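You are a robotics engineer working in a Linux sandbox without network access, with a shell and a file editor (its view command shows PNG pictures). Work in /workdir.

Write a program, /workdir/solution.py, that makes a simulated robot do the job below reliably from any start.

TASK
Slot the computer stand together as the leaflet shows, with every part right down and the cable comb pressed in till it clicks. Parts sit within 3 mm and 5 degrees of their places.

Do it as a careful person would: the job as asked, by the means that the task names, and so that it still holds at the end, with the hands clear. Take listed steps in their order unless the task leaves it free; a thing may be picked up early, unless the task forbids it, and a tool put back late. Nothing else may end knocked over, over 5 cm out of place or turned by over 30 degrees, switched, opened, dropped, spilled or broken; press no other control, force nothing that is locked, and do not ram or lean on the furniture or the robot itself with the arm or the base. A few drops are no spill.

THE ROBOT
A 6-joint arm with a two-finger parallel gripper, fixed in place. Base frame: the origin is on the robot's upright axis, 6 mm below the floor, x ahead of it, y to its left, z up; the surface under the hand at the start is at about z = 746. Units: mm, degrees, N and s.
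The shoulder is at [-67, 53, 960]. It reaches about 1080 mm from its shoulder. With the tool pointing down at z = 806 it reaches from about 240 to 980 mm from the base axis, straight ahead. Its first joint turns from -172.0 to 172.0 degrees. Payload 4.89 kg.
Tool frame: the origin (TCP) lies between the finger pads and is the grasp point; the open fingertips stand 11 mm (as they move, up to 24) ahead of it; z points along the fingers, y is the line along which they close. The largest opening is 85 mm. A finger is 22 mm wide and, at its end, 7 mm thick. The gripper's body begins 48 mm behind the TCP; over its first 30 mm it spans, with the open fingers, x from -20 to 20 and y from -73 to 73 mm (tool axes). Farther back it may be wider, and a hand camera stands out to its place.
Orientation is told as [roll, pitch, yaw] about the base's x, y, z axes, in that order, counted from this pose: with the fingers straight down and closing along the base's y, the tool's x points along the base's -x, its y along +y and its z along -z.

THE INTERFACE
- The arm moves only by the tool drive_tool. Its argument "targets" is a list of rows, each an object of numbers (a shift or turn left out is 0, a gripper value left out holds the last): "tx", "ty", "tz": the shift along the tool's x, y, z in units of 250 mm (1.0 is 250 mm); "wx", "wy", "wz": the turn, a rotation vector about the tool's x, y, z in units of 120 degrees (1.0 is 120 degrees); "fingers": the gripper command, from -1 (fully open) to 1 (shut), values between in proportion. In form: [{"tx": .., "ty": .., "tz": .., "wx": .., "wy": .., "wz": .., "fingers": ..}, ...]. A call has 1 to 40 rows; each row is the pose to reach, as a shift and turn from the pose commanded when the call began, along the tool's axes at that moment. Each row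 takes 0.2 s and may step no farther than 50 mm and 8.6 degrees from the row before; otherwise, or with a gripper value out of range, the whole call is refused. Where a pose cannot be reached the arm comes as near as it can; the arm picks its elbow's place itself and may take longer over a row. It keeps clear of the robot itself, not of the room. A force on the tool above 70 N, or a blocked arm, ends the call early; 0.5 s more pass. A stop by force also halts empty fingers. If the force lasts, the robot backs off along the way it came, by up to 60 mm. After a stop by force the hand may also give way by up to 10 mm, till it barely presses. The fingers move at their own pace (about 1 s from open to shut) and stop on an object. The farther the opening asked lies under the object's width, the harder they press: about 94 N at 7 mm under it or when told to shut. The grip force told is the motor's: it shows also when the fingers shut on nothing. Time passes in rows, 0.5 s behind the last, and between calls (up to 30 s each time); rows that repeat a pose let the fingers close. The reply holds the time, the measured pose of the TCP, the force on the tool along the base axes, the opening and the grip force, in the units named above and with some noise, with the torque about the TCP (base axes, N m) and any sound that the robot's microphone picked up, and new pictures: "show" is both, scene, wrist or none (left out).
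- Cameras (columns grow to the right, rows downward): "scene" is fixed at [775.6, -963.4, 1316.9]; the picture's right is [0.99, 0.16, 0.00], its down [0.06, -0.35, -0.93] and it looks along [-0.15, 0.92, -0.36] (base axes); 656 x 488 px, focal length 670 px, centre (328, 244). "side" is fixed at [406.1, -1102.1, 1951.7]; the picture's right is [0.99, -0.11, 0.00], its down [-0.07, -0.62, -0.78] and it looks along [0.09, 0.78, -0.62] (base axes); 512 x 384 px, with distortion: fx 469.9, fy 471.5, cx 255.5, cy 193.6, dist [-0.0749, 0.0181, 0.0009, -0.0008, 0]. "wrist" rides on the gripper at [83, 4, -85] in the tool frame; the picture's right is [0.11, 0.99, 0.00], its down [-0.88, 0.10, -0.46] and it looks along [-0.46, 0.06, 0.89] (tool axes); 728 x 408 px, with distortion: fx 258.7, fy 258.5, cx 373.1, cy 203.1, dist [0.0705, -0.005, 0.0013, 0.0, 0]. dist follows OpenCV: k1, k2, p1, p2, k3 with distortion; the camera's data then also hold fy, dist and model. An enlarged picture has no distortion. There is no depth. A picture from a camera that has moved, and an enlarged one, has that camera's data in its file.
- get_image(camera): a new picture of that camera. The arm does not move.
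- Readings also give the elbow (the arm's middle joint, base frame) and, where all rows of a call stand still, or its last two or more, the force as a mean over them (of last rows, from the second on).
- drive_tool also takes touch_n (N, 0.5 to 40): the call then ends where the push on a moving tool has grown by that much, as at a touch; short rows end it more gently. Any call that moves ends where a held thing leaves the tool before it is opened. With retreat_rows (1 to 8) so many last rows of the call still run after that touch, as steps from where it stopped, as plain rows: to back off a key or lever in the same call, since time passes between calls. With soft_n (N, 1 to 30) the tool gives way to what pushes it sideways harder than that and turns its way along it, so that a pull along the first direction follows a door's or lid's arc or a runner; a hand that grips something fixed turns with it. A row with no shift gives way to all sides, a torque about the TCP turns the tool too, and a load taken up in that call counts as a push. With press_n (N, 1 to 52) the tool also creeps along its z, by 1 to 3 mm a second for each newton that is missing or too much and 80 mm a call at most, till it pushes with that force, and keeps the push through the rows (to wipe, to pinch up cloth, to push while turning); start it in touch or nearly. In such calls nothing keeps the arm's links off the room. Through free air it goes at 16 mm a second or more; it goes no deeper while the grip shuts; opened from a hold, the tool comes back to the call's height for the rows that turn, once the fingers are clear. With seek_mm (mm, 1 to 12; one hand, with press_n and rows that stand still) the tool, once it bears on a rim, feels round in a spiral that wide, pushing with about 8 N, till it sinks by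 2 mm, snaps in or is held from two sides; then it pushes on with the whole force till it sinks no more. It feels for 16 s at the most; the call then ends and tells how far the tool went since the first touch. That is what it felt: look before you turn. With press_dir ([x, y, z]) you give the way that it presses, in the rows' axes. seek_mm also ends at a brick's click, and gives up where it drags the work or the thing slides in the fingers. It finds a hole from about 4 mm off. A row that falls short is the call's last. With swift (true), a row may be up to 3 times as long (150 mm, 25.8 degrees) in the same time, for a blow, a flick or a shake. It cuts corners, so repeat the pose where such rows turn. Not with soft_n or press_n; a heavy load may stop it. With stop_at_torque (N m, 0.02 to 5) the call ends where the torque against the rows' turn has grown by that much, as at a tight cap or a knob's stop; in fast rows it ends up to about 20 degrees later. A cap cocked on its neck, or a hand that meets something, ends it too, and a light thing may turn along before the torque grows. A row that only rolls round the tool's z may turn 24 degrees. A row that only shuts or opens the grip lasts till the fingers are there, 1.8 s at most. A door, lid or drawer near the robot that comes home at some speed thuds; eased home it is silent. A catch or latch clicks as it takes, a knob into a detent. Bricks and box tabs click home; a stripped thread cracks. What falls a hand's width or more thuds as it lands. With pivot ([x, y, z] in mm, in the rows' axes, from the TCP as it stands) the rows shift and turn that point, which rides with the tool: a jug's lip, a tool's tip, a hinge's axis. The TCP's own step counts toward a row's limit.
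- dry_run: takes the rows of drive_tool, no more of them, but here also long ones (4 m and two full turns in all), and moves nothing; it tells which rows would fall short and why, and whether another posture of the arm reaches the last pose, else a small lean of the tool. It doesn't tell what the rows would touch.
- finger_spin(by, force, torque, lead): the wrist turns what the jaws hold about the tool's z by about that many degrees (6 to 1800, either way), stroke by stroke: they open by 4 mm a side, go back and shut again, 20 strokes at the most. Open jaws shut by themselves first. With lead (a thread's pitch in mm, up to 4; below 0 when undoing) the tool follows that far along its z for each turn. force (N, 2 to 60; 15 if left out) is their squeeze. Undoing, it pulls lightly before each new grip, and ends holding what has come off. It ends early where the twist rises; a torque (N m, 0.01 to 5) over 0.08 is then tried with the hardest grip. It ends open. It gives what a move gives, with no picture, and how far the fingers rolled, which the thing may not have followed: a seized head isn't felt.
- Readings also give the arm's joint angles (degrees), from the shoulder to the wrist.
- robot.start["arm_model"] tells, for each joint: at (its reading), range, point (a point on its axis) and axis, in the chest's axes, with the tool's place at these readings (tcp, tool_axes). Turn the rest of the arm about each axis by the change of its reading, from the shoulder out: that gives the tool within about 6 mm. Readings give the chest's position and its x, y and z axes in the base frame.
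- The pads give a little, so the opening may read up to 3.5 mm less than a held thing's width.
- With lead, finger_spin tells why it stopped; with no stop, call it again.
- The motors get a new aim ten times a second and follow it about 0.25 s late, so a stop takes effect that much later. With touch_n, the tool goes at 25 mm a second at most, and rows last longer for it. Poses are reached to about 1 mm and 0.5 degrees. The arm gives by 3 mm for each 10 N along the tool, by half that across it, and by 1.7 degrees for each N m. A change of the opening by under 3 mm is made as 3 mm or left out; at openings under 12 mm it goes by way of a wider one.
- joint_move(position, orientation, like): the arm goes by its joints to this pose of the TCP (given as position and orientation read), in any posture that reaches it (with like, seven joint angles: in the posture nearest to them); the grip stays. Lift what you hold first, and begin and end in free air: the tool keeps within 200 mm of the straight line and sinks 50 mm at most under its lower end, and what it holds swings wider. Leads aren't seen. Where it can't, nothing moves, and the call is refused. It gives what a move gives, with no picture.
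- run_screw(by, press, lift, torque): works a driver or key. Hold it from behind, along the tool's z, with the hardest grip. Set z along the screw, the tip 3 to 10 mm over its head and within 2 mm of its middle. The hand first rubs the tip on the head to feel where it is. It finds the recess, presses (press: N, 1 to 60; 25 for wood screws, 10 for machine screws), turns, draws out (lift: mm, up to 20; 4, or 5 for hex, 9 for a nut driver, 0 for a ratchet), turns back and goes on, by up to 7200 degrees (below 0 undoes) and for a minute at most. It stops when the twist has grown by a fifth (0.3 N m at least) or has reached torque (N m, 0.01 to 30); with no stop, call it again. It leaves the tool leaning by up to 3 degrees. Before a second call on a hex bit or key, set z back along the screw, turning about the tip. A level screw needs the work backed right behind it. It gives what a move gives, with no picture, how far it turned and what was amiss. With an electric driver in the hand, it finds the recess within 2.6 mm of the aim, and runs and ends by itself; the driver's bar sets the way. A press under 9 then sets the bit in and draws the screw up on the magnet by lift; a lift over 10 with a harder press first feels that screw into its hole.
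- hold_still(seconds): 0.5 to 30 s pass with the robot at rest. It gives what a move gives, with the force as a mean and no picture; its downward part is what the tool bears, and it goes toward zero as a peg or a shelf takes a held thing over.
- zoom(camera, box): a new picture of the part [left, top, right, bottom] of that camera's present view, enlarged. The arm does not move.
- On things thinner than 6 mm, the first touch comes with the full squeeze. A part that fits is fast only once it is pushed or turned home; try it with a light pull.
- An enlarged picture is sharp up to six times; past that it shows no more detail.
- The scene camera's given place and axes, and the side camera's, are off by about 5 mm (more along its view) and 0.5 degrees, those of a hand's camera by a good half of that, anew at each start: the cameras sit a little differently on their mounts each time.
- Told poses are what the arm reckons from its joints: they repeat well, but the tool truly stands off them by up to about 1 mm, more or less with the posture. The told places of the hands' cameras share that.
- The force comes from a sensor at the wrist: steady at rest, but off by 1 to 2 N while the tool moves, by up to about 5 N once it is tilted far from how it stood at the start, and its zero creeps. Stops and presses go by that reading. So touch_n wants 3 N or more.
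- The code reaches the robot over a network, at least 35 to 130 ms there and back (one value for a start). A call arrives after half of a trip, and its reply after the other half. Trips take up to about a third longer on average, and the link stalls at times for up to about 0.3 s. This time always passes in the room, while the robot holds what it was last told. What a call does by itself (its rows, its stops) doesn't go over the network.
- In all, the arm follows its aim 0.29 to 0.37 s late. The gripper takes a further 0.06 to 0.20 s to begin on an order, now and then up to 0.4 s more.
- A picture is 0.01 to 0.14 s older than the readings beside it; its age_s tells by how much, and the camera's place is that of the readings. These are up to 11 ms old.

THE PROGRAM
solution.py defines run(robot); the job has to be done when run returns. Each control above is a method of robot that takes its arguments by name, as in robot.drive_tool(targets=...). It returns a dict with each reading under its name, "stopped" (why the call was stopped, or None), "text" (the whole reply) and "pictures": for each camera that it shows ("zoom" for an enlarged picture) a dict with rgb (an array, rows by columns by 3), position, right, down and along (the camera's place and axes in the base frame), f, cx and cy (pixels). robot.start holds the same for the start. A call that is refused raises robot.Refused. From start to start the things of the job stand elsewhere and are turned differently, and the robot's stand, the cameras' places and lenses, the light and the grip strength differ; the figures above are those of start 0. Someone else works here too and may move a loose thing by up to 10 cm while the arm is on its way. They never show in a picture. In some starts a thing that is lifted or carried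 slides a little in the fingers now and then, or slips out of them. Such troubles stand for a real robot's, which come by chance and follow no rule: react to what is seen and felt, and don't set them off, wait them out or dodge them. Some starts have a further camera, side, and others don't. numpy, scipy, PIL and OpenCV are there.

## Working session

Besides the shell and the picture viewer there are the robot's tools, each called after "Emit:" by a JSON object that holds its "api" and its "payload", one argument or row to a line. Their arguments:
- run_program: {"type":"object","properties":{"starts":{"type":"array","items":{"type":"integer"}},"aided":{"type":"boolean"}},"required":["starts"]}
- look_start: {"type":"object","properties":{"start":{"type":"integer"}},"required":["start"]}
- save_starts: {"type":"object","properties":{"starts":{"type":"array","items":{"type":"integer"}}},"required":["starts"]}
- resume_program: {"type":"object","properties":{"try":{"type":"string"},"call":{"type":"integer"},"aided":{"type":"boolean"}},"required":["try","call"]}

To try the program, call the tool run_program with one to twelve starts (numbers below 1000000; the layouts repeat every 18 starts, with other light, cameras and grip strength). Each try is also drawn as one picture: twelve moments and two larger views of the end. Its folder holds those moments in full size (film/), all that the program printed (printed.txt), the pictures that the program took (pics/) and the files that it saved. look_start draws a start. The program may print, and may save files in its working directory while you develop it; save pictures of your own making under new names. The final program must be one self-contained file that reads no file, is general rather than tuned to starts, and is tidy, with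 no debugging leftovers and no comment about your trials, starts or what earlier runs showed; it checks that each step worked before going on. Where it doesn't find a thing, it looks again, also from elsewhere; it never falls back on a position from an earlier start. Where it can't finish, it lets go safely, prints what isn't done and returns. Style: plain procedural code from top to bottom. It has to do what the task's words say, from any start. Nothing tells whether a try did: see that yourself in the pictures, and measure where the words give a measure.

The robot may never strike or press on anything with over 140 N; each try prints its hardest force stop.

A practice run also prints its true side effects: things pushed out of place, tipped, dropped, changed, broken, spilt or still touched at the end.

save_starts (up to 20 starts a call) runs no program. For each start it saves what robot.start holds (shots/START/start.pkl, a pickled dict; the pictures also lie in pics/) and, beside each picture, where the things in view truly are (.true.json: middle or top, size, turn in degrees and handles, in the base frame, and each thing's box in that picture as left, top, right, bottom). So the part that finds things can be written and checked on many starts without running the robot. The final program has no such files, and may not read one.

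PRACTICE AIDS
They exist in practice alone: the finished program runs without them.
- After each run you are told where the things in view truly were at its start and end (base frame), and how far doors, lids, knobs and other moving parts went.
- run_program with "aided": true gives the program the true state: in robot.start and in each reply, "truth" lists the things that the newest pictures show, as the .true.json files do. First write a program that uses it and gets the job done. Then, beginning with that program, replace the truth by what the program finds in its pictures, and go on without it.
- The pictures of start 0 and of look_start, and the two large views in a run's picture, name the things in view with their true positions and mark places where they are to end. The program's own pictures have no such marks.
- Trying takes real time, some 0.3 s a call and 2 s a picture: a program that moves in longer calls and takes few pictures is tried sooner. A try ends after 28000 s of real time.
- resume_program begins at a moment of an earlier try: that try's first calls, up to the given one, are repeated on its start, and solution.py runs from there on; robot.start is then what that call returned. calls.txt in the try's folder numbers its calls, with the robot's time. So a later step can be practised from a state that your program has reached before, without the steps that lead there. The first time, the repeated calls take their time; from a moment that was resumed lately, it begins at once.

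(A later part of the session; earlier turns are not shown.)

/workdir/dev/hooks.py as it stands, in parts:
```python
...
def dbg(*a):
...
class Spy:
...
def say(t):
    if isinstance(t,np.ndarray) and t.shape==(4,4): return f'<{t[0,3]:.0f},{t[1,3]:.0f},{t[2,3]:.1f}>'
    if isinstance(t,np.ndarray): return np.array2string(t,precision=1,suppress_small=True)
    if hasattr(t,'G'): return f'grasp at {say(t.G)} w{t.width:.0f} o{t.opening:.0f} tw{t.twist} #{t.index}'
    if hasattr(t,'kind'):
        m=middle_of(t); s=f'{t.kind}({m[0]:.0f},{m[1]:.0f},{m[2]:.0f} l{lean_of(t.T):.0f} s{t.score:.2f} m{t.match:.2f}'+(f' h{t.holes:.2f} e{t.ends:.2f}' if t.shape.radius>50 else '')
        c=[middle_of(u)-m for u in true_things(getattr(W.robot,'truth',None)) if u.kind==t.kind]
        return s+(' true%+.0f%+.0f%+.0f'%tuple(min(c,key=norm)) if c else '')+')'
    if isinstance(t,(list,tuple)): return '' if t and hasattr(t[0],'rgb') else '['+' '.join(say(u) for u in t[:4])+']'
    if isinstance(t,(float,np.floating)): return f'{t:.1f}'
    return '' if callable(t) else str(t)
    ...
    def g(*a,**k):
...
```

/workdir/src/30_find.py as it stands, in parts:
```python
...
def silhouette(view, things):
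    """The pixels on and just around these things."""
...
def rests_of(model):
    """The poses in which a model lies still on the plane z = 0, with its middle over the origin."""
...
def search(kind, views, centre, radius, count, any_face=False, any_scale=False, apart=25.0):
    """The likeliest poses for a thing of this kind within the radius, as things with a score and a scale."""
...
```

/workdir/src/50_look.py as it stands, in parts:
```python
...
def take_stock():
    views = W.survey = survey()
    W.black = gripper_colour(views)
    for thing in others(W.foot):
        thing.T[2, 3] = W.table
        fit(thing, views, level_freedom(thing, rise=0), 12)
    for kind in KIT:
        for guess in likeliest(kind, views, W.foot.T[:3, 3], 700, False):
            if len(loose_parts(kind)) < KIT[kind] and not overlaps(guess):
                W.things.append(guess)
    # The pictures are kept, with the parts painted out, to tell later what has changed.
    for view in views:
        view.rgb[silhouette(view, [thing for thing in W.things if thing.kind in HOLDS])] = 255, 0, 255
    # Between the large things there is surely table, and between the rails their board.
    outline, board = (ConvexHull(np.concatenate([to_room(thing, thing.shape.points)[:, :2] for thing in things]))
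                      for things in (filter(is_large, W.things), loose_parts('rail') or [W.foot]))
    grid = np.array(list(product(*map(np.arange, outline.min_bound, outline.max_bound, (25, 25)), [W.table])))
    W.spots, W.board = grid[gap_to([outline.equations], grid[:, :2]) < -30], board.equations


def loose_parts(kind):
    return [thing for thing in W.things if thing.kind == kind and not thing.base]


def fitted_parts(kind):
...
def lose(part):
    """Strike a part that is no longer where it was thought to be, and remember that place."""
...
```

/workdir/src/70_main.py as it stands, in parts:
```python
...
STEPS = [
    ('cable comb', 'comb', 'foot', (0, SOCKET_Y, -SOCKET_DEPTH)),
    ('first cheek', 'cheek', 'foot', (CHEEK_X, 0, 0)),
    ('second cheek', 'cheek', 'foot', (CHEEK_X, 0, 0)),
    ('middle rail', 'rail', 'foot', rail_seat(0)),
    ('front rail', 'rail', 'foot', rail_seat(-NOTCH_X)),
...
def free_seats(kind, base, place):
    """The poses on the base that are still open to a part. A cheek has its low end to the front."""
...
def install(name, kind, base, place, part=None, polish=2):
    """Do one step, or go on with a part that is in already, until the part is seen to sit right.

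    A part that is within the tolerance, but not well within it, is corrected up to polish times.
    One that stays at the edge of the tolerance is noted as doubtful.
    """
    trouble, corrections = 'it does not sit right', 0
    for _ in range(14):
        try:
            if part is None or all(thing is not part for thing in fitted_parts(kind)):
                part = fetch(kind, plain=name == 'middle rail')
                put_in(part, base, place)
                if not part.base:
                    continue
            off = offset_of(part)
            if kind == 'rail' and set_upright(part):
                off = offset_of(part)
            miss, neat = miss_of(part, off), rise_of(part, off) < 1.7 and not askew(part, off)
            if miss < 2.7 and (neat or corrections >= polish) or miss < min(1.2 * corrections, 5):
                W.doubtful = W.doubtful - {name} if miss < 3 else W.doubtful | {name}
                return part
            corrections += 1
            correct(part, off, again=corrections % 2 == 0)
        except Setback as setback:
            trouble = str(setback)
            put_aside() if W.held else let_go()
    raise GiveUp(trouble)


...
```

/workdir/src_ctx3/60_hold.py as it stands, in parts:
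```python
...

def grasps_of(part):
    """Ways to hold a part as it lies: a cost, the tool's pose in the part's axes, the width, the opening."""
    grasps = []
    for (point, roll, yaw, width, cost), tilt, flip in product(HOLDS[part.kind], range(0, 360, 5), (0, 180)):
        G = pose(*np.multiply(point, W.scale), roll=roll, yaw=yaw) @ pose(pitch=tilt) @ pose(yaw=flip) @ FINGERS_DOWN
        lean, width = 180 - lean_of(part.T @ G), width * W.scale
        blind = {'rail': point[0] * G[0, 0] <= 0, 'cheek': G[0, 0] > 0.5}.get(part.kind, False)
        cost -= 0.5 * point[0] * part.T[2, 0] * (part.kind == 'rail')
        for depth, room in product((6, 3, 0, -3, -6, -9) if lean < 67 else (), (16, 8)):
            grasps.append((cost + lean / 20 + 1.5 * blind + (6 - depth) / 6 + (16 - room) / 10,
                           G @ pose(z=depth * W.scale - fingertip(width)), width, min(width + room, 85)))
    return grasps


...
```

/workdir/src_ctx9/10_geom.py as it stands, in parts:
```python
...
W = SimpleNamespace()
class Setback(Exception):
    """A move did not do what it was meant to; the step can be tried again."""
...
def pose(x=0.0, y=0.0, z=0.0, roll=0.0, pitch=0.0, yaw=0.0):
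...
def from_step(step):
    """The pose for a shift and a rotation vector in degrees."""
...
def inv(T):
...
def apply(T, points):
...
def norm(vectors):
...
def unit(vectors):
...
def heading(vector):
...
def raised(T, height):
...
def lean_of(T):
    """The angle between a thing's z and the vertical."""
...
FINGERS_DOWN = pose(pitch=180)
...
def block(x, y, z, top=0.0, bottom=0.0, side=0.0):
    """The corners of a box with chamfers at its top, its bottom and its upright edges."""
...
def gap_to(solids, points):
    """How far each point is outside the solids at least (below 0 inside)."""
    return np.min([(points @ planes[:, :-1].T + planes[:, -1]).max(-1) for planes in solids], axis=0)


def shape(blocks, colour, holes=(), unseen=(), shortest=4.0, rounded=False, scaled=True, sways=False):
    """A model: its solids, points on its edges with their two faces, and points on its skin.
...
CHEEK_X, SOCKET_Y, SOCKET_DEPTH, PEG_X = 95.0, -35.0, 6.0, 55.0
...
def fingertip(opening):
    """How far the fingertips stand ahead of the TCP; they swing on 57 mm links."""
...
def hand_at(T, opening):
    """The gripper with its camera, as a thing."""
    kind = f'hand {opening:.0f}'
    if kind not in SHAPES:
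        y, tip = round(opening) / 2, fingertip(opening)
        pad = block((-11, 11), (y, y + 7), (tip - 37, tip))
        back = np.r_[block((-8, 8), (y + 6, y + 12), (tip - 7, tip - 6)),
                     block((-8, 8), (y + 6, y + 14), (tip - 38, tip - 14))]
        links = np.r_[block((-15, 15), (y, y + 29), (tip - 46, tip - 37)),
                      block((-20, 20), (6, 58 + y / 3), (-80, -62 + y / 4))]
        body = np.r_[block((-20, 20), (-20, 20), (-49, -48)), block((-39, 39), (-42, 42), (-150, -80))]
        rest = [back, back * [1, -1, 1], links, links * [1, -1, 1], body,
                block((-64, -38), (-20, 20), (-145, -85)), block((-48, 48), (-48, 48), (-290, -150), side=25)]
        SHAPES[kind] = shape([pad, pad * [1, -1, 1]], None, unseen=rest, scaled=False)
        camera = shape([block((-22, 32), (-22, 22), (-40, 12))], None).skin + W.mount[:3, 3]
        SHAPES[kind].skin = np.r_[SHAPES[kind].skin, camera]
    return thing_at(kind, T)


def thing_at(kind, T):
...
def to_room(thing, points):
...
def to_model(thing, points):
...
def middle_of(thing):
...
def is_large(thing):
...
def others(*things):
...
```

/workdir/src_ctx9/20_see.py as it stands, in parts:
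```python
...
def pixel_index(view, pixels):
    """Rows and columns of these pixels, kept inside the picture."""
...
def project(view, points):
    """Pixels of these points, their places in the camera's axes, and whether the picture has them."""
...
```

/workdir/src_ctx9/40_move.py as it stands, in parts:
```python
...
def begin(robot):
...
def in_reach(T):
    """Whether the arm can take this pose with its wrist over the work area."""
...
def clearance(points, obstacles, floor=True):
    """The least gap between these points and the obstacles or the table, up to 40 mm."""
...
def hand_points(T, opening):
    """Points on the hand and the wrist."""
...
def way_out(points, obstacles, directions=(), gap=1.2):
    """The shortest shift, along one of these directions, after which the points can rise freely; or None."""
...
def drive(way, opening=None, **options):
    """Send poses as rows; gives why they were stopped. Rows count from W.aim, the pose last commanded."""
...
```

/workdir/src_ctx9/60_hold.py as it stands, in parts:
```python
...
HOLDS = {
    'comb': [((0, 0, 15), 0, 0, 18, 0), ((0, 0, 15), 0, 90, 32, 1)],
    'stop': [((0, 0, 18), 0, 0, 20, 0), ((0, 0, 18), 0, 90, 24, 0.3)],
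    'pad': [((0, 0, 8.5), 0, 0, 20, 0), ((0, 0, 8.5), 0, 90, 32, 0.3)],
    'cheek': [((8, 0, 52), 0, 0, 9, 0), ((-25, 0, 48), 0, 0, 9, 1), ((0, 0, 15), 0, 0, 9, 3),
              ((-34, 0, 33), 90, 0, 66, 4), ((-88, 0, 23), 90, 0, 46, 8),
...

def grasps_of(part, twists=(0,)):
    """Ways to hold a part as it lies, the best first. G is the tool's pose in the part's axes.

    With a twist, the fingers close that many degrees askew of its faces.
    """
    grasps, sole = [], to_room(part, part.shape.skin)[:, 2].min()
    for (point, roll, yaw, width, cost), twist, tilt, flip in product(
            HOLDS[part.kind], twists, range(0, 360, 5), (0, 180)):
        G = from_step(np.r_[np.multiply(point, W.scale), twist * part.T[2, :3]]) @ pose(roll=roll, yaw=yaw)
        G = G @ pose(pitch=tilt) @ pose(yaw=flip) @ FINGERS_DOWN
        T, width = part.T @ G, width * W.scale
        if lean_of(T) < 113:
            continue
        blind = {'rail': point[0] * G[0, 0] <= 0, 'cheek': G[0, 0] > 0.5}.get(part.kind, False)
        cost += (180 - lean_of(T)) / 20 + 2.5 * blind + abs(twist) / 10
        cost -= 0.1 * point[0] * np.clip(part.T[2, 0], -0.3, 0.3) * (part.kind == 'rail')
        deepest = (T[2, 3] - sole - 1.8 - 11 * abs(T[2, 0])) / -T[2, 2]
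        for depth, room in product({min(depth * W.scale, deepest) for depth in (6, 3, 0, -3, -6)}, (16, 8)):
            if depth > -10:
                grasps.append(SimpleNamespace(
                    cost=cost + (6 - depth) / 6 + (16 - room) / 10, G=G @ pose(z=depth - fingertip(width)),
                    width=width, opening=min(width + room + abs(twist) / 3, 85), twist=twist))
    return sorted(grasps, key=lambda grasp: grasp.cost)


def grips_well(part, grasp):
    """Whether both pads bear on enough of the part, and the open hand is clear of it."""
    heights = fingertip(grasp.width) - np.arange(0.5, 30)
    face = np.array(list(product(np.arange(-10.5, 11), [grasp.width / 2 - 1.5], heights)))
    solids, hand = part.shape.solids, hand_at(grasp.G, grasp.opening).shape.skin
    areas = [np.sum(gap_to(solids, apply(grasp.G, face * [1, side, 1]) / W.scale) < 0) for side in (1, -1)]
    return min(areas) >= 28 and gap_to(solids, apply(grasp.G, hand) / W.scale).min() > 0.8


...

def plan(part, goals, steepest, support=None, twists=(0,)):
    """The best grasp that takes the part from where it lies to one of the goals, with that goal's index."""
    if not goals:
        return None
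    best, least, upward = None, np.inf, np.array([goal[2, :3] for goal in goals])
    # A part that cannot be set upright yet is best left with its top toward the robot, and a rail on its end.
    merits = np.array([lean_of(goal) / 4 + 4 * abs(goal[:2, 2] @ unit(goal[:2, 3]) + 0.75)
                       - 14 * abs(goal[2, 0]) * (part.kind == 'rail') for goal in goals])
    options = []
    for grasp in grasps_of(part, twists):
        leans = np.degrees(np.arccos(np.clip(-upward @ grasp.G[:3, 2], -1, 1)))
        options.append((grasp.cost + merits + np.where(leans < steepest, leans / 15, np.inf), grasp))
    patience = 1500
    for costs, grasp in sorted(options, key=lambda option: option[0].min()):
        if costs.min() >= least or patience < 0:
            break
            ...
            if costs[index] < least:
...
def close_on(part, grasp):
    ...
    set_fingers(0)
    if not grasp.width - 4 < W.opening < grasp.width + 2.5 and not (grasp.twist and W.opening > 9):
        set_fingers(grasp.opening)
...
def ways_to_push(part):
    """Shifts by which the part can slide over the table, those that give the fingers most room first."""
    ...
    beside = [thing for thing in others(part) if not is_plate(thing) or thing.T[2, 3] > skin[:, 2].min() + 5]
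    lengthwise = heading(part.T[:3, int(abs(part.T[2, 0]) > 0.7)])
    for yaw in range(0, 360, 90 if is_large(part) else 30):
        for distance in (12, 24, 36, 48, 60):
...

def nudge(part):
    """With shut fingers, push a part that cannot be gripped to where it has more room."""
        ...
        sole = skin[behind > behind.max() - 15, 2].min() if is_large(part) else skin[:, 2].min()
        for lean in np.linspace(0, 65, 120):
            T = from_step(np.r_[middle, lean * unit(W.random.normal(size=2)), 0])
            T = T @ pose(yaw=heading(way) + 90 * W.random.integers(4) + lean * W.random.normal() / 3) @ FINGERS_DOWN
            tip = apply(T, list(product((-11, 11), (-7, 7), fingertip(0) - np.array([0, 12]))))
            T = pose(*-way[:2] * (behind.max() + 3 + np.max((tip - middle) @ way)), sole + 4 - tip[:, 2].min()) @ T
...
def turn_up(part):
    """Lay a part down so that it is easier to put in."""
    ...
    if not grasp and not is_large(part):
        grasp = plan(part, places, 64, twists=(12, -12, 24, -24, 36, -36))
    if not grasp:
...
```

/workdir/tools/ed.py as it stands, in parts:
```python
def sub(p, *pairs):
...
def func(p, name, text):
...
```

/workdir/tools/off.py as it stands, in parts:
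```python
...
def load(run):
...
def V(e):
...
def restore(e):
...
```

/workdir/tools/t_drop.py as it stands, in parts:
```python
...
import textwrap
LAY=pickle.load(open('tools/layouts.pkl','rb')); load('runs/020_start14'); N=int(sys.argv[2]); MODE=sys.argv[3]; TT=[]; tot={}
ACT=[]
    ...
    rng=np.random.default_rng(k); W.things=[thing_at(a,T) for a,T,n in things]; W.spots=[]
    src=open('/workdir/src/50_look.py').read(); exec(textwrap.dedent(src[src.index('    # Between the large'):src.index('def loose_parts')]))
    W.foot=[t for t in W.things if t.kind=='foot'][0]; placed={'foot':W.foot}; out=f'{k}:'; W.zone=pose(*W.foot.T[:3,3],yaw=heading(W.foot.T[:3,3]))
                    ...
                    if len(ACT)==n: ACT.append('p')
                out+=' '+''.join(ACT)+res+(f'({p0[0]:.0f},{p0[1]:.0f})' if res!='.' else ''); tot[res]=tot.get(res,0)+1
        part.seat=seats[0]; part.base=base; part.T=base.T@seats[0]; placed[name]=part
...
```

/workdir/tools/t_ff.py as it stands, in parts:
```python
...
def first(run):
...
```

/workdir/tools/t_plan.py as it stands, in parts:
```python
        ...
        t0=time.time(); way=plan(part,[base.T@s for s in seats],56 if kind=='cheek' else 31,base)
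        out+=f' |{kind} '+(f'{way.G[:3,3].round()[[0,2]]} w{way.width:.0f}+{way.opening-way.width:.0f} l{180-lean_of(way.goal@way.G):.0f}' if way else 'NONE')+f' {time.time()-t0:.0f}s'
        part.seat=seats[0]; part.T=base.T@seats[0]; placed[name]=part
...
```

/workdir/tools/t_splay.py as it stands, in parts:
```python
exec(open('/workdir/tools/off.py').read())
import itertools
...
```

```bash
cd /workdir && cat tools/off.py | head -40; cat > tools/recov.py <<'E'
import sys,glob,json,numpy as np
for d in sorted(glob.glob(f'/workdir/runs/{sys.argv[1]}_start*')):
    calls={int(l.split()[0]):float(l.split()[1]) for l in open(d+'/calls.txt')}
    seen=[];rep=[]
    for f in sorted(glob.glob(d+'/pics/*_wrist.json'),key=lambda f:int(f.split('/')[-1].split('_')[0])):
        n=int(f.split('/')[-1].split('_')[0]); p=np.array(json.load(open(f))['position'])
        if len(seen)<14: seen.append(p)
        elif min(np.linalg.norm(p-q) for q in seen[4:13])<4: rep.append(n)
    print(d[-3:],rep)
E
python3 tools/recov.py 059; ls runs/059_start202/pics | sed -n '7,12p;600,606p'
```

```text
import sys,glob,pickle,types,time
sys.path.insert(0,'/workdir/tools')
from mont import mont
exec(''.join(open(f).read() for f in sorted(glob.glob('/workdir/src/*.py')))+open('/workdir/dev/hooks.py').read())
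np.set_printoptions(precision=2,suppress=True,linewidth=200)
def dbg(*a): print(*[round(float(x),2) if isinstance(x,(float,np.floating)) else x for x in a])
def load(run):
    f=open(run+'/log.pkl','rb'); D=pickle.load(f)
    if 'log' not in D:
        D=dict(start=D,log=[])
        try:
            while True: D['log'].append(pickle.load(f))
        except Exception: pass
    begin(types.SimpleNamespace(start=D['start']))
    for k in [k for k in SHAPES if k.startswith('hand')]: del SHAPES[k]
    S=[V(e) for e in D['log'] if e['tag'].startswith('take_stock')]
    if S: W.black=gripper_colour(S)
    return D['log']
def V(e):
    W.tool,W.opening=e['tool'],e['opening']
    return make_view(dict(e['pic'],rgb=cv2.imdecode(e['pic']['rgb'],1)),e['camera'])
def restore(e):
    s=e['state']; W.scale,W.table,W.camera_error,W.grip=s['scale'],s['table'],dict(s['err']),s['grip']; W.things=[thing_at(k,T) for k,T,f in s['things']]
    W.foot=next((t for t in W.things if t.kind=='foot'),None); W.tool,W.opening=e['tool'],e['opening']
    W.zone=s.get('zone')
    if 'aim' in s:
        W.aim,W.spots,W.sounds=s['aim'],s['spots'],s['sounds']; W.held=None if s['held'] is None else W.things[s['held']]
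        for t,(k,T,f) in zip(W.things,s['things']): vars(t).update(f); t.base=None if f['base'] is None else W.things[f['base']]
def alltruth(L):
    seen={}
    for e in L:
        for t in e['truth'] or []:
            if not any(u['name']==t['name'] and norm(np.subtract(u['centre'],t['centre']))<10 for u in seen.values()): seen[len(seen)]=t
    f=[t for t in seen.values() if t['name']=='stand foot'][0]
    W.scale=f['size'][0]/250; W.table=f['foot_top_z'][0]
    return true_things(seen.values())
def draw(view,things,g=0.7,hand=False,offs=None):
    im=(255*(view.rgb[...,::-1]/max(np.percentile(view.rgb,99),60)).clip(0,1)**g).astype(np.uint8).copy()
    for t in things:
        sh=edges_in_sight(t,eye_of(view)[:3,3],[o for o in things if o is not t]+[view.hand])
200 []
201 [120, 123, 125, 127, 157, 159, 162]
202 [289, 291, 293, 295, 298, 300, 435, 437, 439, 441, 443, 446, 729, 731, 733, 735, 737, 739, 741]
203 []
204 []
205 [485, 487, 489, 492, 494, 496]
206 [465, 467, 469, 471, 520, 522, 524, 526, 528, 530, 608, 610, 612, 614, 616]
207 [502, 504, 506, 509, 511, 513, 515]
208 [266, 268, 270, 273, 275, 314, 316, 318, 320, 322]
209 [342, 344, 346, 348]
210 [266, 269, 271, 273, 275, 277]
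212 []
004_wrist.json
004_wrist.png
006_wrist.json
006_wrist.png
009_wrist.json
009_wrist.png
795_zoom.png
803_wrist.json
803_wrist.png
804_zoom.json
804_zoom.png
805_zoom.json
805_zoom.png
```

```bash
cd /workdir && cat > tools/leaf.py <<'E'
exec(open('/workdir/tools/off.py').read())
ims=[]
for run in sorted(glob.glob('runs/057_start*'))[:12]:
    f=open(run+'/log.pkl','rb'); st=pickle.load(f); L=[]
    while True:
        e=pickle.load(f); L.append(e)
        if e['tag'].startswith('install'): break
    begin(types.SimpleNamespace(start=st)); restore(L[-1]); lf=[t for t in W.things if t.kind=='leaflet'][0]
    w,h=480,348; u,v=np.meshgrid(np.linspace(210,-210,w),np.linspace(1,0,h))
    P=to_room(lf,np.stack([152*v,u,1.5+263.5*v],-1).reshape(-1,3)); best=np.zeros(len(P)); out=np.zeros((len(P),3))
    C=[]
    for e in L:
        if e['pic'].get('dist') is None: continue
        view=V(e); px,loc,there=project(view,P); there&=~silhouette(view,[view.hand])[pixel_index(view,px)]
        C.append((there.mean()**2/np.median(norm(loc)),there,cv2.remap(view.rgb,px.reshape(h,w,2).astype(np.float32),None,cv2.INTER_CUBIC).reshape(-1,3)))
    for _,there,im in sorted(C,key=lambda c:c[0]): out[there]=im[there]
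    im=(255*(out/np.percentile(out,90)).clip(0,1)**0.9).astype(np.uint8).reshape(h,w,3)[...,::-1].copy()
    cv2.putText(im,run[-3:],(420,25),0,0.8,(0,0,255),2); ims.append(im)
cv2.imwrite('v/leaf.png',np.vstack([np.hstack(ims[k:k+3]) for k in range(0,12,3)]))
E
python3 tools/leaf.py
```

```text
(no output)
```

View /workdir/v/leaf.png

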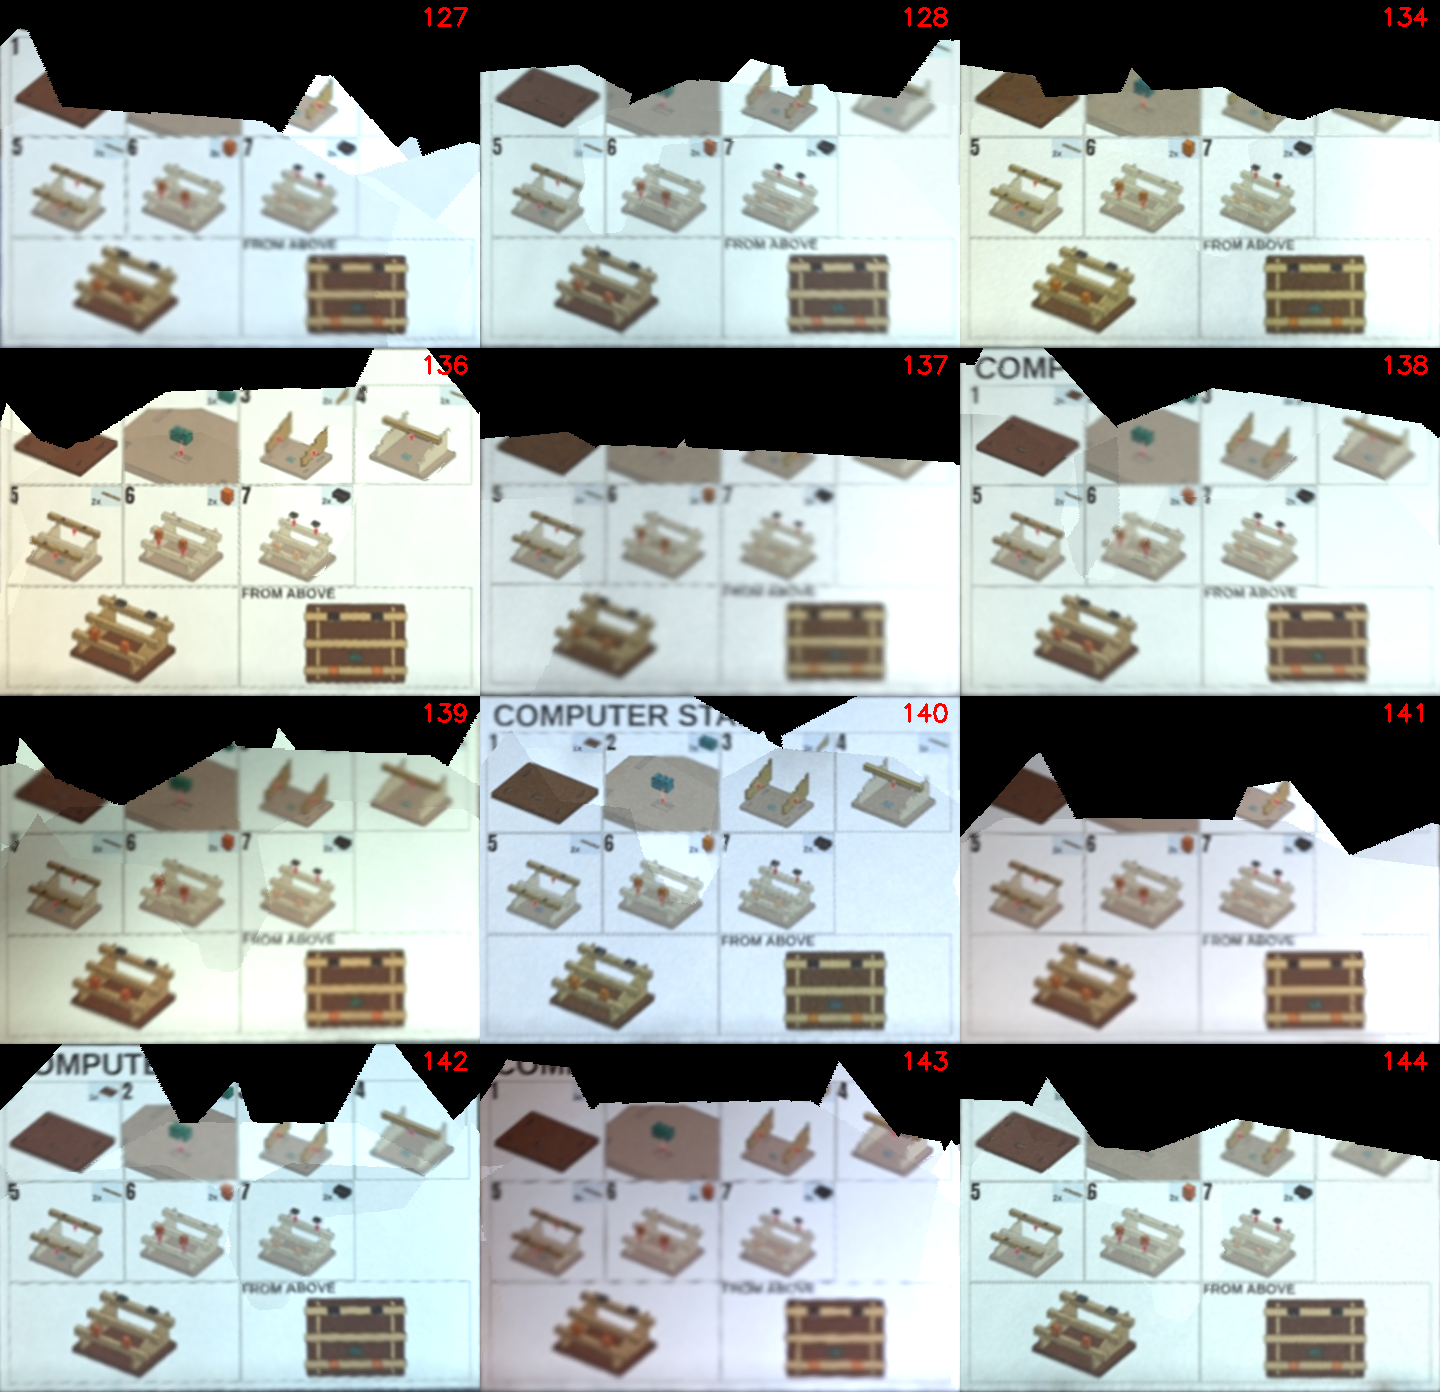

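```bash
cd /workdir; (timeout 550 python3 tools/t_drop.py pad 5 in 0,3,5 > v/a.txt 2>&1 &  timeout 550 python3 tools/t_drop.py stop 5 in 2,7,8 > v/b.txt 2>&1; wait); cat v/a.txt v/b.txt; for s in 147 151 152; do grep -n "measure pad\|!!" runs/058_start$s/dbg.txt | tail -32 | head -5 | cut -c1-150; grep fit_foot runs/058_start$s/dbg.txt | tail -1; done
```

```text
0: N(19,41) N(-68,31) N(33,27) pN(-3,70) N(-47,68) N(-48,-81) pN(-54,80) N(-0,5) N(-69,41) pN(-63,85)  2: ppN(-56,-80) N(30,-14) g. N(3,17) t. g. N(-9,-2) N(21,1) t. pN(-8,30)  146:494       !! measure_seat Setback dropped
182:616     measure pad(325,345,744 l0 s0.00 m0.91 true-0-0+1) -> True
186:625 !! INJECTED pad
187:625       !! measure_seat Setback dropped
189:645       measure pad(581,402,760 l90 s0.00 m0.91 true-0-0+0) -> True
612     fit_foot -> True foot(547,413,742 l0 s0.00 m0.75 h0.31 e0.50 true-1+1+0)
216:746     measure pad(680,417,770 l90 s0.00 m0.88 true+0-0+1) -> True
220:746       !! nudge Setback there is no way to take hold of it
221:754     measure pad(682,418,760 l3 s0.00 m0.62 true-2-1+11) -> True
225:754       !! nudge Setback there is no way to take hold of it
226:760     measure pad(680,417,770 l90 s0.00 m0.86 true-0+0+1) -> True
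681     fit_foot -> True foot(643,402,751 l0 s0.00 m0.69 h0.22 e0.83 true+0-1-0)
330:1126 !! INJECTED pad
331:1126       !! measure_seat Setback dropped
334:1150       measure pad(599,301,774 l90 s0.55 m0.85 true+1-1+0) -> True
335:1154     measure pad(599,301,774 l90 s0.55 m0.85 true+1-1+0) -> False
338:1166       measure pad(599,301,773 l90 s0.52 m0.80 true+1-1+1) -> True
1112     fit_foot -> True foot(596,350,756 l0 s0.00 m0.67 h0.56 e0.50 true+1-1+1)
```

```bash
cd /workdir && rm -rf src_ctx9 && cp -r src src_ctx9 && python3 - <<'E'
exec(open('tools/ed.py').read())
sub('10_geom.py',
"""        body = np.r_[block((-20, 20), (-20, 20), (-49, -48)), block((-39, 39), (-42, 42), (-150, -80))]
        rest = [back, back * [1, -1, 1], links, links * [1, -1, 1], body,
""",
"""        palm = np.r_[block((-20, 20), (-20, 20), (-49, -48)), block((-20, 20), (-42, 42), (-80, -78))]
        rest = [back, back * [1, -1, 1], links, links * [1, -1, 1], palm, block((-39, 39), (-42, 42), (-150, -78)),
""")
sub('60_hold.py',
'''def grasps_of(part, twists=(0,)):
    """Ways to hold a part as it lies, the best first. G is the tool's pose in the part's axes.

    With a twist, the fingers close that many degrees askew of its faces.
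    """
''',
'''def grasps_of(part):
    """Ways to hold a part by its faces as it lies, the best first. G is the tool's pose in the part's axes."""
''',
"""    for (point, roll, yaw, width, cost), twist, tilt, flip in product(
            HOLDS[part.kind], twists, range(0, 360, 5), (0, 180)):
        G = from_step(np.r_[np.multiply(point, W.scale), twist * part.T[2, :3]]) @ pose(roll=roll, yaw=yaw)
""",
"""    for (point, roll, yaw, width, cost), tilt, flip in product(HOLDS[part.kind], range(0, 360, 5), (0, 180)):
        G = pose(*np.multiply(point, W.scale), roll=roll, yaw=yaw)
""",
" + 2.5 * blind + abs(twist) / 10", " + 2.5 * blind",
"""opening=min(width + room + abs(twist) / 3, 85), twist=twist))
    return sorted(grasps, key=lambda grasp: grasp.cost)
""",
'''opening=min(width + room, 85), rough=False))
    return sorted(grasps, key=lambda grasp: grasp.cost)


def attitudes(yaws, rolls):
    """Turns of the tool, with yaws counted from the foot's length; the most upright first."""
    turns = [pose(yaw=heading(W.foot.T[:3, 0]) + yaw) @ pose(roll=roll, pitch=pitch) @ FINGERS_DOWN
             for yaw, pitch, roll in product(yaws, range(-60, 61, 5), rolls)]
    return sorted(turns, key=lambda T: T[2, 2])


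def pinches_of(part):
    """Rough ways to hold a small part across its middle, for where there is no room to take it by its faces."""
    skin, grasps = to_room(part, part.shape.skin), []
    middle = to_room(part, part.shape.hulls[0].points.mean(0))
    for turn, shift in product(attitudes(range(0, 360, 15), (0, -15, 15)), (0, -4, 4, -8, 8)):
        across = (skin - middle) @ turn[:3, 1]
        width = np.ptp(across)
        T = pose(*middle) @ turn @ pose(shift, across.min() + width / 2, -fingertip(0))
        tips = apply(T, list(product((-11, 11), (-width / 2 - 10, width / 2 + 10), [fingertip(0)])))
        depth = min(8, (tips[:, 2].min() - skin[:, 2].min() - 1.8) / -T[2, 2])
        if depth > -6:
            grasps.append(SimpleNamespace(
                cost=(180 - lean_of(T)) / 20 + 6 * abs(T[2, 1]) + abs(shift) / 4 + width / 8,
                G=inv(part.T) @ T @ pose(z=depth), width=width, opening=width + 6, rough=True))
    return grasps
''',
"""    heights = fingertip(grasp.width) - np.arange(0.5, 30)
    face = np.array(list(product(np.arange(-10.5, 11), [grasp.width / 2 - 1.5], heights)))
""",
"""    heights, y = fingertip(grasp.width) - np.arange(0.5, 30), 4 if grasp.rough else grasp.width / 2 - 1.5
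    face = np.array(list(product(np.arange(-10.5, 11), [y], heights)))
""",
"def plan(part, goals, steepest, support=None, twists=(0,)):", "def plan(part, goals, steepest, support=None, rough=False):",
"    for grasp in grasps_of(part, twists):", "    for grasp in pinches_of(part) if rough else grasps_of(part):",
"not (grasp.twist and W.opening > 9)", "not (grasp.rough and W.opening > 9)",
"plan(part, places, 64, twists=(12, -12, 24, -24, 36, -36))", "plan(part, places, 64, rough=True)")
E
sed -i 's/g\.twist/g.rough/' tools/t_drop.py; sed -i 's/tw{t.twist}/r{t.rough:d}/' dev/hooks.py
(timeout 560 python3 tools/t_drop.py pad 5 in 0,3 > v/a.txt 2>&1 &  timeout 560 python3 tools/t_drop.py stop 5 in 2,7 > v/b.txt 2>&1; wait); cat v/a.txt; echo; cat v/b.txt
```

```text
0: t. N(-68,31) N(33,27) t. N(-47,68) t. tg. N(-0,5) N(-69,41) t.  
```

```bash
cd /workdir && cat > tools/t_in.py <<'E'
# usage: t_in.py kind layout N seed  : drops inside the frame
exec(open('/workdir/tools/off.py').read())
import textwrap,cProfile,pstats
LAY=pickle.load(open('tools/layouts.pkl','rb')); load('runs/020_start14'); ACT=[]
def travel(T,o=None): W.tool=W.aim=T
def move(*S,**k): W.tool=W.aim=S[-1]
def pick(part,g): W.cur=part; ACT.append('t' if g.rough else 'g')
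def set_down(goal): W.cur.T=raised(goal,-3)
def setup(k,want):
    things,W.scale,W.table,_=LAY[k]; W.things=[thing_at(a,T) for a,T,n in things]; W.spots=[]
    src=open('/workdir/src/50_look.py').read(); exec(textwrap.dedent(src[src.index('    # Between the large'):src.index('def loose_parts')]),globals())
    W.foot=[t for t in W.things if t.kind=='foot'][0]; placed={'foot':W.foot}; W.zone=pose(*W.foot.T[:3,3],yaw=heading(W.foot.T[:3,3]))
    for name,kind,base,place in STEPS:
        part=[t for t in W.things if t.kind==kind and t.seat is None][0]; base=placed[base]; seats=free_seats(kind,base,place)
        if kind==want: return part,base,seats
        part.seat=seats[0]; part.base=base; part.T=base.T@seats[0]; placed[name]=part
def drop(part,rng):
    while True:
        R=[T for T in rests_of(part.shape) if apply(T,part.shape.middle)[2]<25]; r=R[rng.integers(len(R))].copy(); r[:3,3]*=W.scale
        p=to_room(W.foot,[rng.uniform(-85,85),rng.uniform(-40 if part.kind=='pad' else -90,90 if part.kind=='pad' else 40),0])
        part.T=pose(*p[:2],W.table+17*W.scale,yaw=rng.uniform(0,360))@r
        if clearance(to_room(part,part.shape.skin),others(part))>-0.5: return
def main():
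    part,base,seats=setup(int(sys.argv[2]),sys.argv[1]); rng=np.random.default_rng(int(sys.argv[4]))
    for _ in range(int(sys.argv[3])):
        drop(part,rng); res='X'; ACT.clear(); t0=time.time(); p0=to_model(W.foot,middle_of(part))
        for it in range(7):
            n=len(ACT)
            if plan(part,[base.T@s for s in seats],31,base): res='.'; break
            try: turn_up(part)
            except Setback: res='N'; break
            if len(ACT)==n: ACT.append('p(%.0f,%.0f)'%tuple(to_model(W.foot,middle_of(part))[:2]))
        print(f'({p0[0]:.0f},{p0[1]:.0f})'+''.join(ACT)+res+f'{time.time()-t0:.0f}s',end='  ',flush=True)
if sys.argv[0].endswith('t_in.py'):
    if len(sys.argv)>5: cProfile.run('main()','v/prof'); pstats.Stats('v/prof').sort_stats('cumtime').print_stats(18)
    else: main()
E
OMP_NUM_THREADS=1 timeout 500 python3 tools/t_in.py pad 0 2 1 p | cut -c1-110 | grep -v '^$'
```

```text
(-32,15)N61s  (6,3)N85s  Tue Jan  5 15:28:05 2027    v/prof
         47932663 function calls (47932649 primitive calls) in 146.407 seconds
   Ordered by: cumulative time
   List reduced from 238 to 18 due to restriction <18>
   ncalls  tottime  percall  cumtime  percall filename:lineno(function)
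      2/1    0.000    0.000  146.407  146.407 {built-in method builtins.exec}
        1    0.000    0.000  146.407  146.407 <string>:1(<module>)
        1    0.001    0.001  146.407  146.407 /workdir/tools/t_in.py:23(main)
        2    0.010    0.005  143.910   71.955 <string>:1540(turn_up)
    28056    0.167    0.000  125.926    0.004 <string>:1288(crowding)
    33971   11.110    0.000  125.171    0.004 <string>:767(clearance)
   305569   19.093    0.000   87.795    0.000 <string>:102(gap_to)
        6    0.322    0.054   87.770   14.628 <string>:1321(plan)
    15456    0.054    0.000   84.150    0.005 <string>:1312(taking_cost)
  3115227   81.622    0.000   81.622    0.000 {method 'reduce' of 'numpy.ufunc' objects}
  1273644    0.436    0.000   66.727    0.000 {method 'max' of 'numpy.ndarray' objects}
        2    0.423    0.211   56.461   28.231 <string>:1514(nudge)
   926040    0.614    0.000   18.851    0.000 <string>:58(norm)
   121355    2.147    0.000   11.582    0.000 <string>:746(posture)
        2    0.005    0.003   11.169    5.584 <string>:1496(ways_to_push)
   365542    0.121    0.000   11.124    0.000 {built-in method builtins.sorted}
```

```bash
cd /workdir && python3 - <<'E'
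exec(open('tools/ed.py').read())
sub('10_geom.py',"(points @ planes[:, :-1].T + planes[:, -1]).max(-1)","(planes[:, :-1] @ points.T + planes[:, -1:]).max(0)")
sub('60_hold.py',"(0, -4, 4, -8, 8)","(0, -4, 4, -8, 8, -12, 12)",
"""        for lean in np.linspace(0, 65, 120):
            T = from_step(np.r_[middle, lean * unit(W.random.normal(size=2)), 0])
            T = T @ pose(yaw=heading(way) + 90 * W.random.integers(4) + lean * W.random.normal() / 3) @ FINGERS_DOWN
""",
"""        for T in pose(*middle) @ turns_to_push(part, way):
""",
'''def nudge(part):''',
'''def turns_to_push(part, way):
    """Turns of the tool for a push this way, the most upright first. Between rails it has to be square to them."""
    if fitted_parts('rail') and not is_large(part) and np.abs(to_model(W.foot, middle_of(part))).max() < CHEEK_X:
        return attitudes((0, 180), range(-30, 31, 10))
    return [from_step(np.r_[0, 0, 0, lean * unit(W.random.normal(size=2)), 0])
            @ pose(yaw=heading(way) + 90 * W.random.integers(4) + lean * W.random.normal() / 3) @ FINGERS_DOWN
            for lean in np.linspace(0, 65, 120)]


def nudge(part):''')
E
export OMP_NUM_THREADS=1 OPENBLAS_NUM_THREADS=1; (timeout 560 python3 tools/t_in.py pad 0 12 1 > v/a.txt 2>&1 &  timeout 560 python3 tools/t_in.py stop 2 12 2 > v/b.txt 2>&1; wait); cat v/a.txt; echo; cat v/b.txt
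```

```text
(-32,15)N54s  (6,3)N65s  (-50,-6)N41s  (-3,87)t.13s  (38,30)N61s  (21,61)t.12s  (-78,29)N44s  (-74,43)N51s  (-41,69)t.23s  (2,58)tg.14s  (31,62)N58s  (51,-15)N56s  
(-34,16)N55s  (17,5)N52s  (-38,-5)N54s  (-59,-34)N52s  (23,36).1s  (67,11)N56s  (72,-29)N45s  (-67,-64)N48s  (31,20).1s  (3,-13).2s  (-11,26)t.7s  (-0,0)t.27s  
```

```bash
cd /workdir && python3 - <<'E'
exec(open('tools/ed.py').read())
sub('60_hold.py',
"    lengthwise = heading(part.T[:3, int(abs(part.T[2, 0]) > 0.7)])\n",
"    lengthwise = heading(part.T[:3, int(abs(part.T[2, 0]) > 0.7)] if is_large(part) else W.foot.T[:3, 0])\n",
"range(-30, 31, 10))","range(-40, 41, 10))")
E
export OMP_NUM_THREADS=1 OPENBLAS_NUM_THREADS=1; (timeout 570 python3 tools/t_in.py pad 0 12 1 > v/a.txt 2>&1 &  timeout 570 python3 tools/t_in.py stop 2 12 2 > v/b.txt 2>&1; wait); cat v/a.txt; echo; cat v/b.txt
```

```text
(-32,15)N69s  (6,3)N77s  (-50,-6)N56s  (-3,87)t.14s  (38,30)N73s  (21,61)t.12s  (-78,29)N55s  (-74,43)N60s  (-41,69)t.25s  (2,58)tgg.17s  (31,62)N63s  
(-34,16)N69s  (17,5)N58s  (-38,-5)N68s  (-59,-34)N56s  (23,36).1s  (67,11)N63s  (72,-29)N51s  (-67,-64)N54s  (31,20).1s  (3,-13).2s  (-11,26)t.7s  (-0,0)t.28s  
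```

```bash
cd /workdir && cat > tools/t_in2.py <<'E'
exec(open('/workdir/tools/t_in.py').read())
part,base,seats=setup(0,'pad'); rng=np.random.default_rng(1)
for _ in range(5): drop(part,rng)
skin, middle = to_room(part, part.shape.skin), middle_of(part); print(W.scale,to_model(W.foot,middle), 'foot y dir vs robot',heading(W.foot.T[:3,1])-heading(middle))
done=set()
for shift in ways_to_push(part):
    way=unit(shift); k=round(heading(way@W.foot.T[:3,:3]))
    if k in done or k%90: continue
    done.add(k); behind=(middle-skin)@way; sole=skin[:,2].min(); R=[]
    for T in pose(*middle) @ turns_to_push(part, way):
        tip = apply(T, list(product((-11, 11), (-7, 7), fingertip(0) - np.array([0, 12]))))
        T = pose(*-way[:2] * (behind.max() + 3 + np.max((tip - middle) @ way)), sole + 4 - tip[:, 2].min()) @ T
        P=hand_points(T,0); R.append((clearance(P,W.things),T,P))
    c,T,P=max(R,key=lambda r:r[0]); t=min(W.things,key=lambda t:clearance(P,[t],False)); g=gap_to(t.shape.solids,to_model(t,P))
    print(k,round(c,1),t.kind,apply(inv(T),P[g.argmin()]),'z',T[:3,2]@W.foot.T[:3,:3],in_reach(T),way_out(P,W.things,[-T[:3,2]]),sum(r[0]>1 for r in R))
E
python3 tools/t_in2.py
```

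```text
1.052 [38.21 30.36  9.94] foot y dir vs robot 9.323627598898305
90 -3.9 rail [-64.   0. -85.] z [-0.07 -0.64 -0.76] True None 0
0 -3.5 rail [-10.  10. -48.] z [-0.    0.34 -0.94] True None 0
-90 -3.7 rail [ 97.19 -15.38 -74.61] z [ 0.   -0.34 -0.94] True None 0
180 -3.5 rail [-10.  10. -48.] z [-0.    0.34 -0.94] True None 0
```

```bash
cd /workdir && python3 - <<'E'
import re
exec(open('tools/ed.py').read())
old=open('src_ctx9/60_hold.py').read()
get=lambda n: re.search(r'^def '+n+r'\(.*?(?=\n\n\n|\Z)', old, re.S|re.M).group()
func('60_hold.py','turns_to_push',''); func('60_hold.py','attitudes','')
func('60_hold.py','nudge',get('nudge')); func('60_hold.py','ways_to_push',get('ways_to_push'))
func('60_hold.py','pinches_of','''
def pinches_of(part):
    """Rough ways to hold a small part across its middle, for where there is no room to take it by its faces."""
    skin, middle, grasps = to_room(part, part.shape.skin), to_room(part, part.shape.hulls[0].points.mean(0)), []
    for yaw, pitch, roll in product(range(0, 360, 15), range(-60, 61, 5), (0, -15, 15)):
        turn = pose(yaw=heading(W.foot.T[:3, 0]) + yaw) @ pose(roll=roll, pitch=pitch) @ FINGERS_DOWN
        across = (skin - middle) @ turn[:3, 1]
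        width = np.ptp(across)
        corners = list(product((-11, 11), (-width / 2 - 10, width / 2 + 10), [fingertip(0)]))
        for shift, height in ((0, 2), (-5, 2), (5, 2), (-10, 2), (10, 2), (-4, 9), (4, 9)):
            T = pose(*middle) @ turn @ pose(shift, across.min() + width / 2, -fingertip(0))
            depth = min(8, (apply(T, corners)[:, 2].min() - skin[:, 2].min() - height) / -T[2, 2])
            if depth > -6:
                grasps.append(SimpleNamespace(
                    cost=(180 - lean_of(T)) / 20 + abs(roll) / 10 + (abs(shift) + height) / 4 + width / 8,
                    G=inv(part.T) @ T @ pose(z=depth), width=width, opening=width + 6, rough=True))
    return grasps
''')
E
diff src_ctx9/60_hold.py src/60_hold.py | grep -c '^[<>]'; grep -c " tw-\?[1-9]" runs/0[45]*/dbg.txt | grep -v ":0"; cat dev/drop.py
export OMP_NUM_THREADS=1 OPENBLAS_NUM_THREADS=1; (timeout 560 python3 tools/t_in.py pad 0 12 1 > v/a.txt 2>&1 &  timeout 560 python3 tools/t_in.py stop 2 12 2 > v/b.txt 2>&1; wait); cat v/a.txt; echo; cat v/b.txt
```

```text
46


# ======== development: let parts fall on the way, to practise the recovery
import os
_rng=np.random.default_rng(int(os.getcwd().split('start')[-1])); _drive=drive; _travel=travel; _pick=pick; DROP=SimpleNamespace(armed=False,on=False,n={})
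CHANCE=dict(comb=0.4,cheek=0.45,rail=0.25,stop=0.25,pad=0.25)
def pick(part,way):
    _pick(part,way); k=sum(t.base is not None for t in W.things)
    DROP.armed=_rng.uniform()<CHANCE[part.kind] and k not in DROP.n; DROP.n[k]=1
def drive(way,opening=None,**o):
    if DROP.armed and W.held and len(way)>8 and not o:
        DROP.armed=False
        far=[k for k,T in enumerate(way) if norm(T[:2,3]-way[0][:2,3])>20 and norm(T[:2,3]-way[-1][:2,3])>20] or [3]
        k=_rng.choice(far); part=W.held; _drive(way[:k]); W.held=None; _drive([way[k]],W.opening+14); part.T=W.tool@W.grip; lose(part)
        W.held=None; dbg('!! INJECTED',part.kind); raise Setback('dropped')
    return _drive(way,opening,**o)
_insert=insert; SHIFT_AT=[int(_rng.integers(0,14))]
def insert(part,base,seat):
    if sum(t.base is not None for t in W.things)==SHIFT_AT[0]:
        SHIFT_AT[0]=-1; S=W.foot.T@pose(_rng.choice([-1,1])*_rng.uniform(15,60),_rng.choice([0,0,30,-30]))@inv(W.foot.T); dbg('!! SHIFTED')
        for t in W.things:
            if t.base or t is W.foot: t.T=S@t.T
    return _insert(part,base,seat)
(-32,15)N31s  (6,3)N47s  (-50,-6)N23s  (-3,87)t.12s  (38,30)N33s  (21,61)t.8s  (-78,29)N28s  (-74,43)N37s  (-41,69)t.20s  (2,58)tg.18s  (31,62)N30s  (51,-15)N34s  
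(-34,16)N35s  (17,5)t.21s  (-38,-5)N35s  (-59,-34)t.19s  (23,36).1s  (67,11)N38s  (72,-29)N33s  (-67,-64)N30s  (31,20).1s  (3,-13).2s  (-11,26)t.6s  (-0,0)t.24s  
```

```bash
cd /workdir && python3 - <<'E'
exec(open('tools/ed.py').read())
sub('70_main.py',"""            trouble = str(setback)
""","""            trouble = str(setback)
            print(f'Setback at the {name}: {trouble}.')
""")
E
cat > dev/drop2.py <<'E'


# ======== development: let a small part fall into the frame, to practise the recovery
import os
_n=int(os.getcwd().split('start')[-1]); _rng=np.random.default_rng(_n); _insert=insert; TODO=['stop' if _n%2 else 'pad']
def insert(part,base,seat):
    if part.kind in TODO:
        TODO.clear(); T=base.T@seat; T[:3,3]=to_room(W.foot,(_rng.uniform(-25,25),_rng.uniform(30,42),135))
        travel(T@inv(W.grip)); W.held=None; drive([W.aim],W.opening+14); lose(part); dbg('!! INJECTED',part.kind); raise Setback('dropped')
    return _insert(part,base,seat)
E
sh tools/b.sh dev/drop2.py
```

```text
(no output)
```

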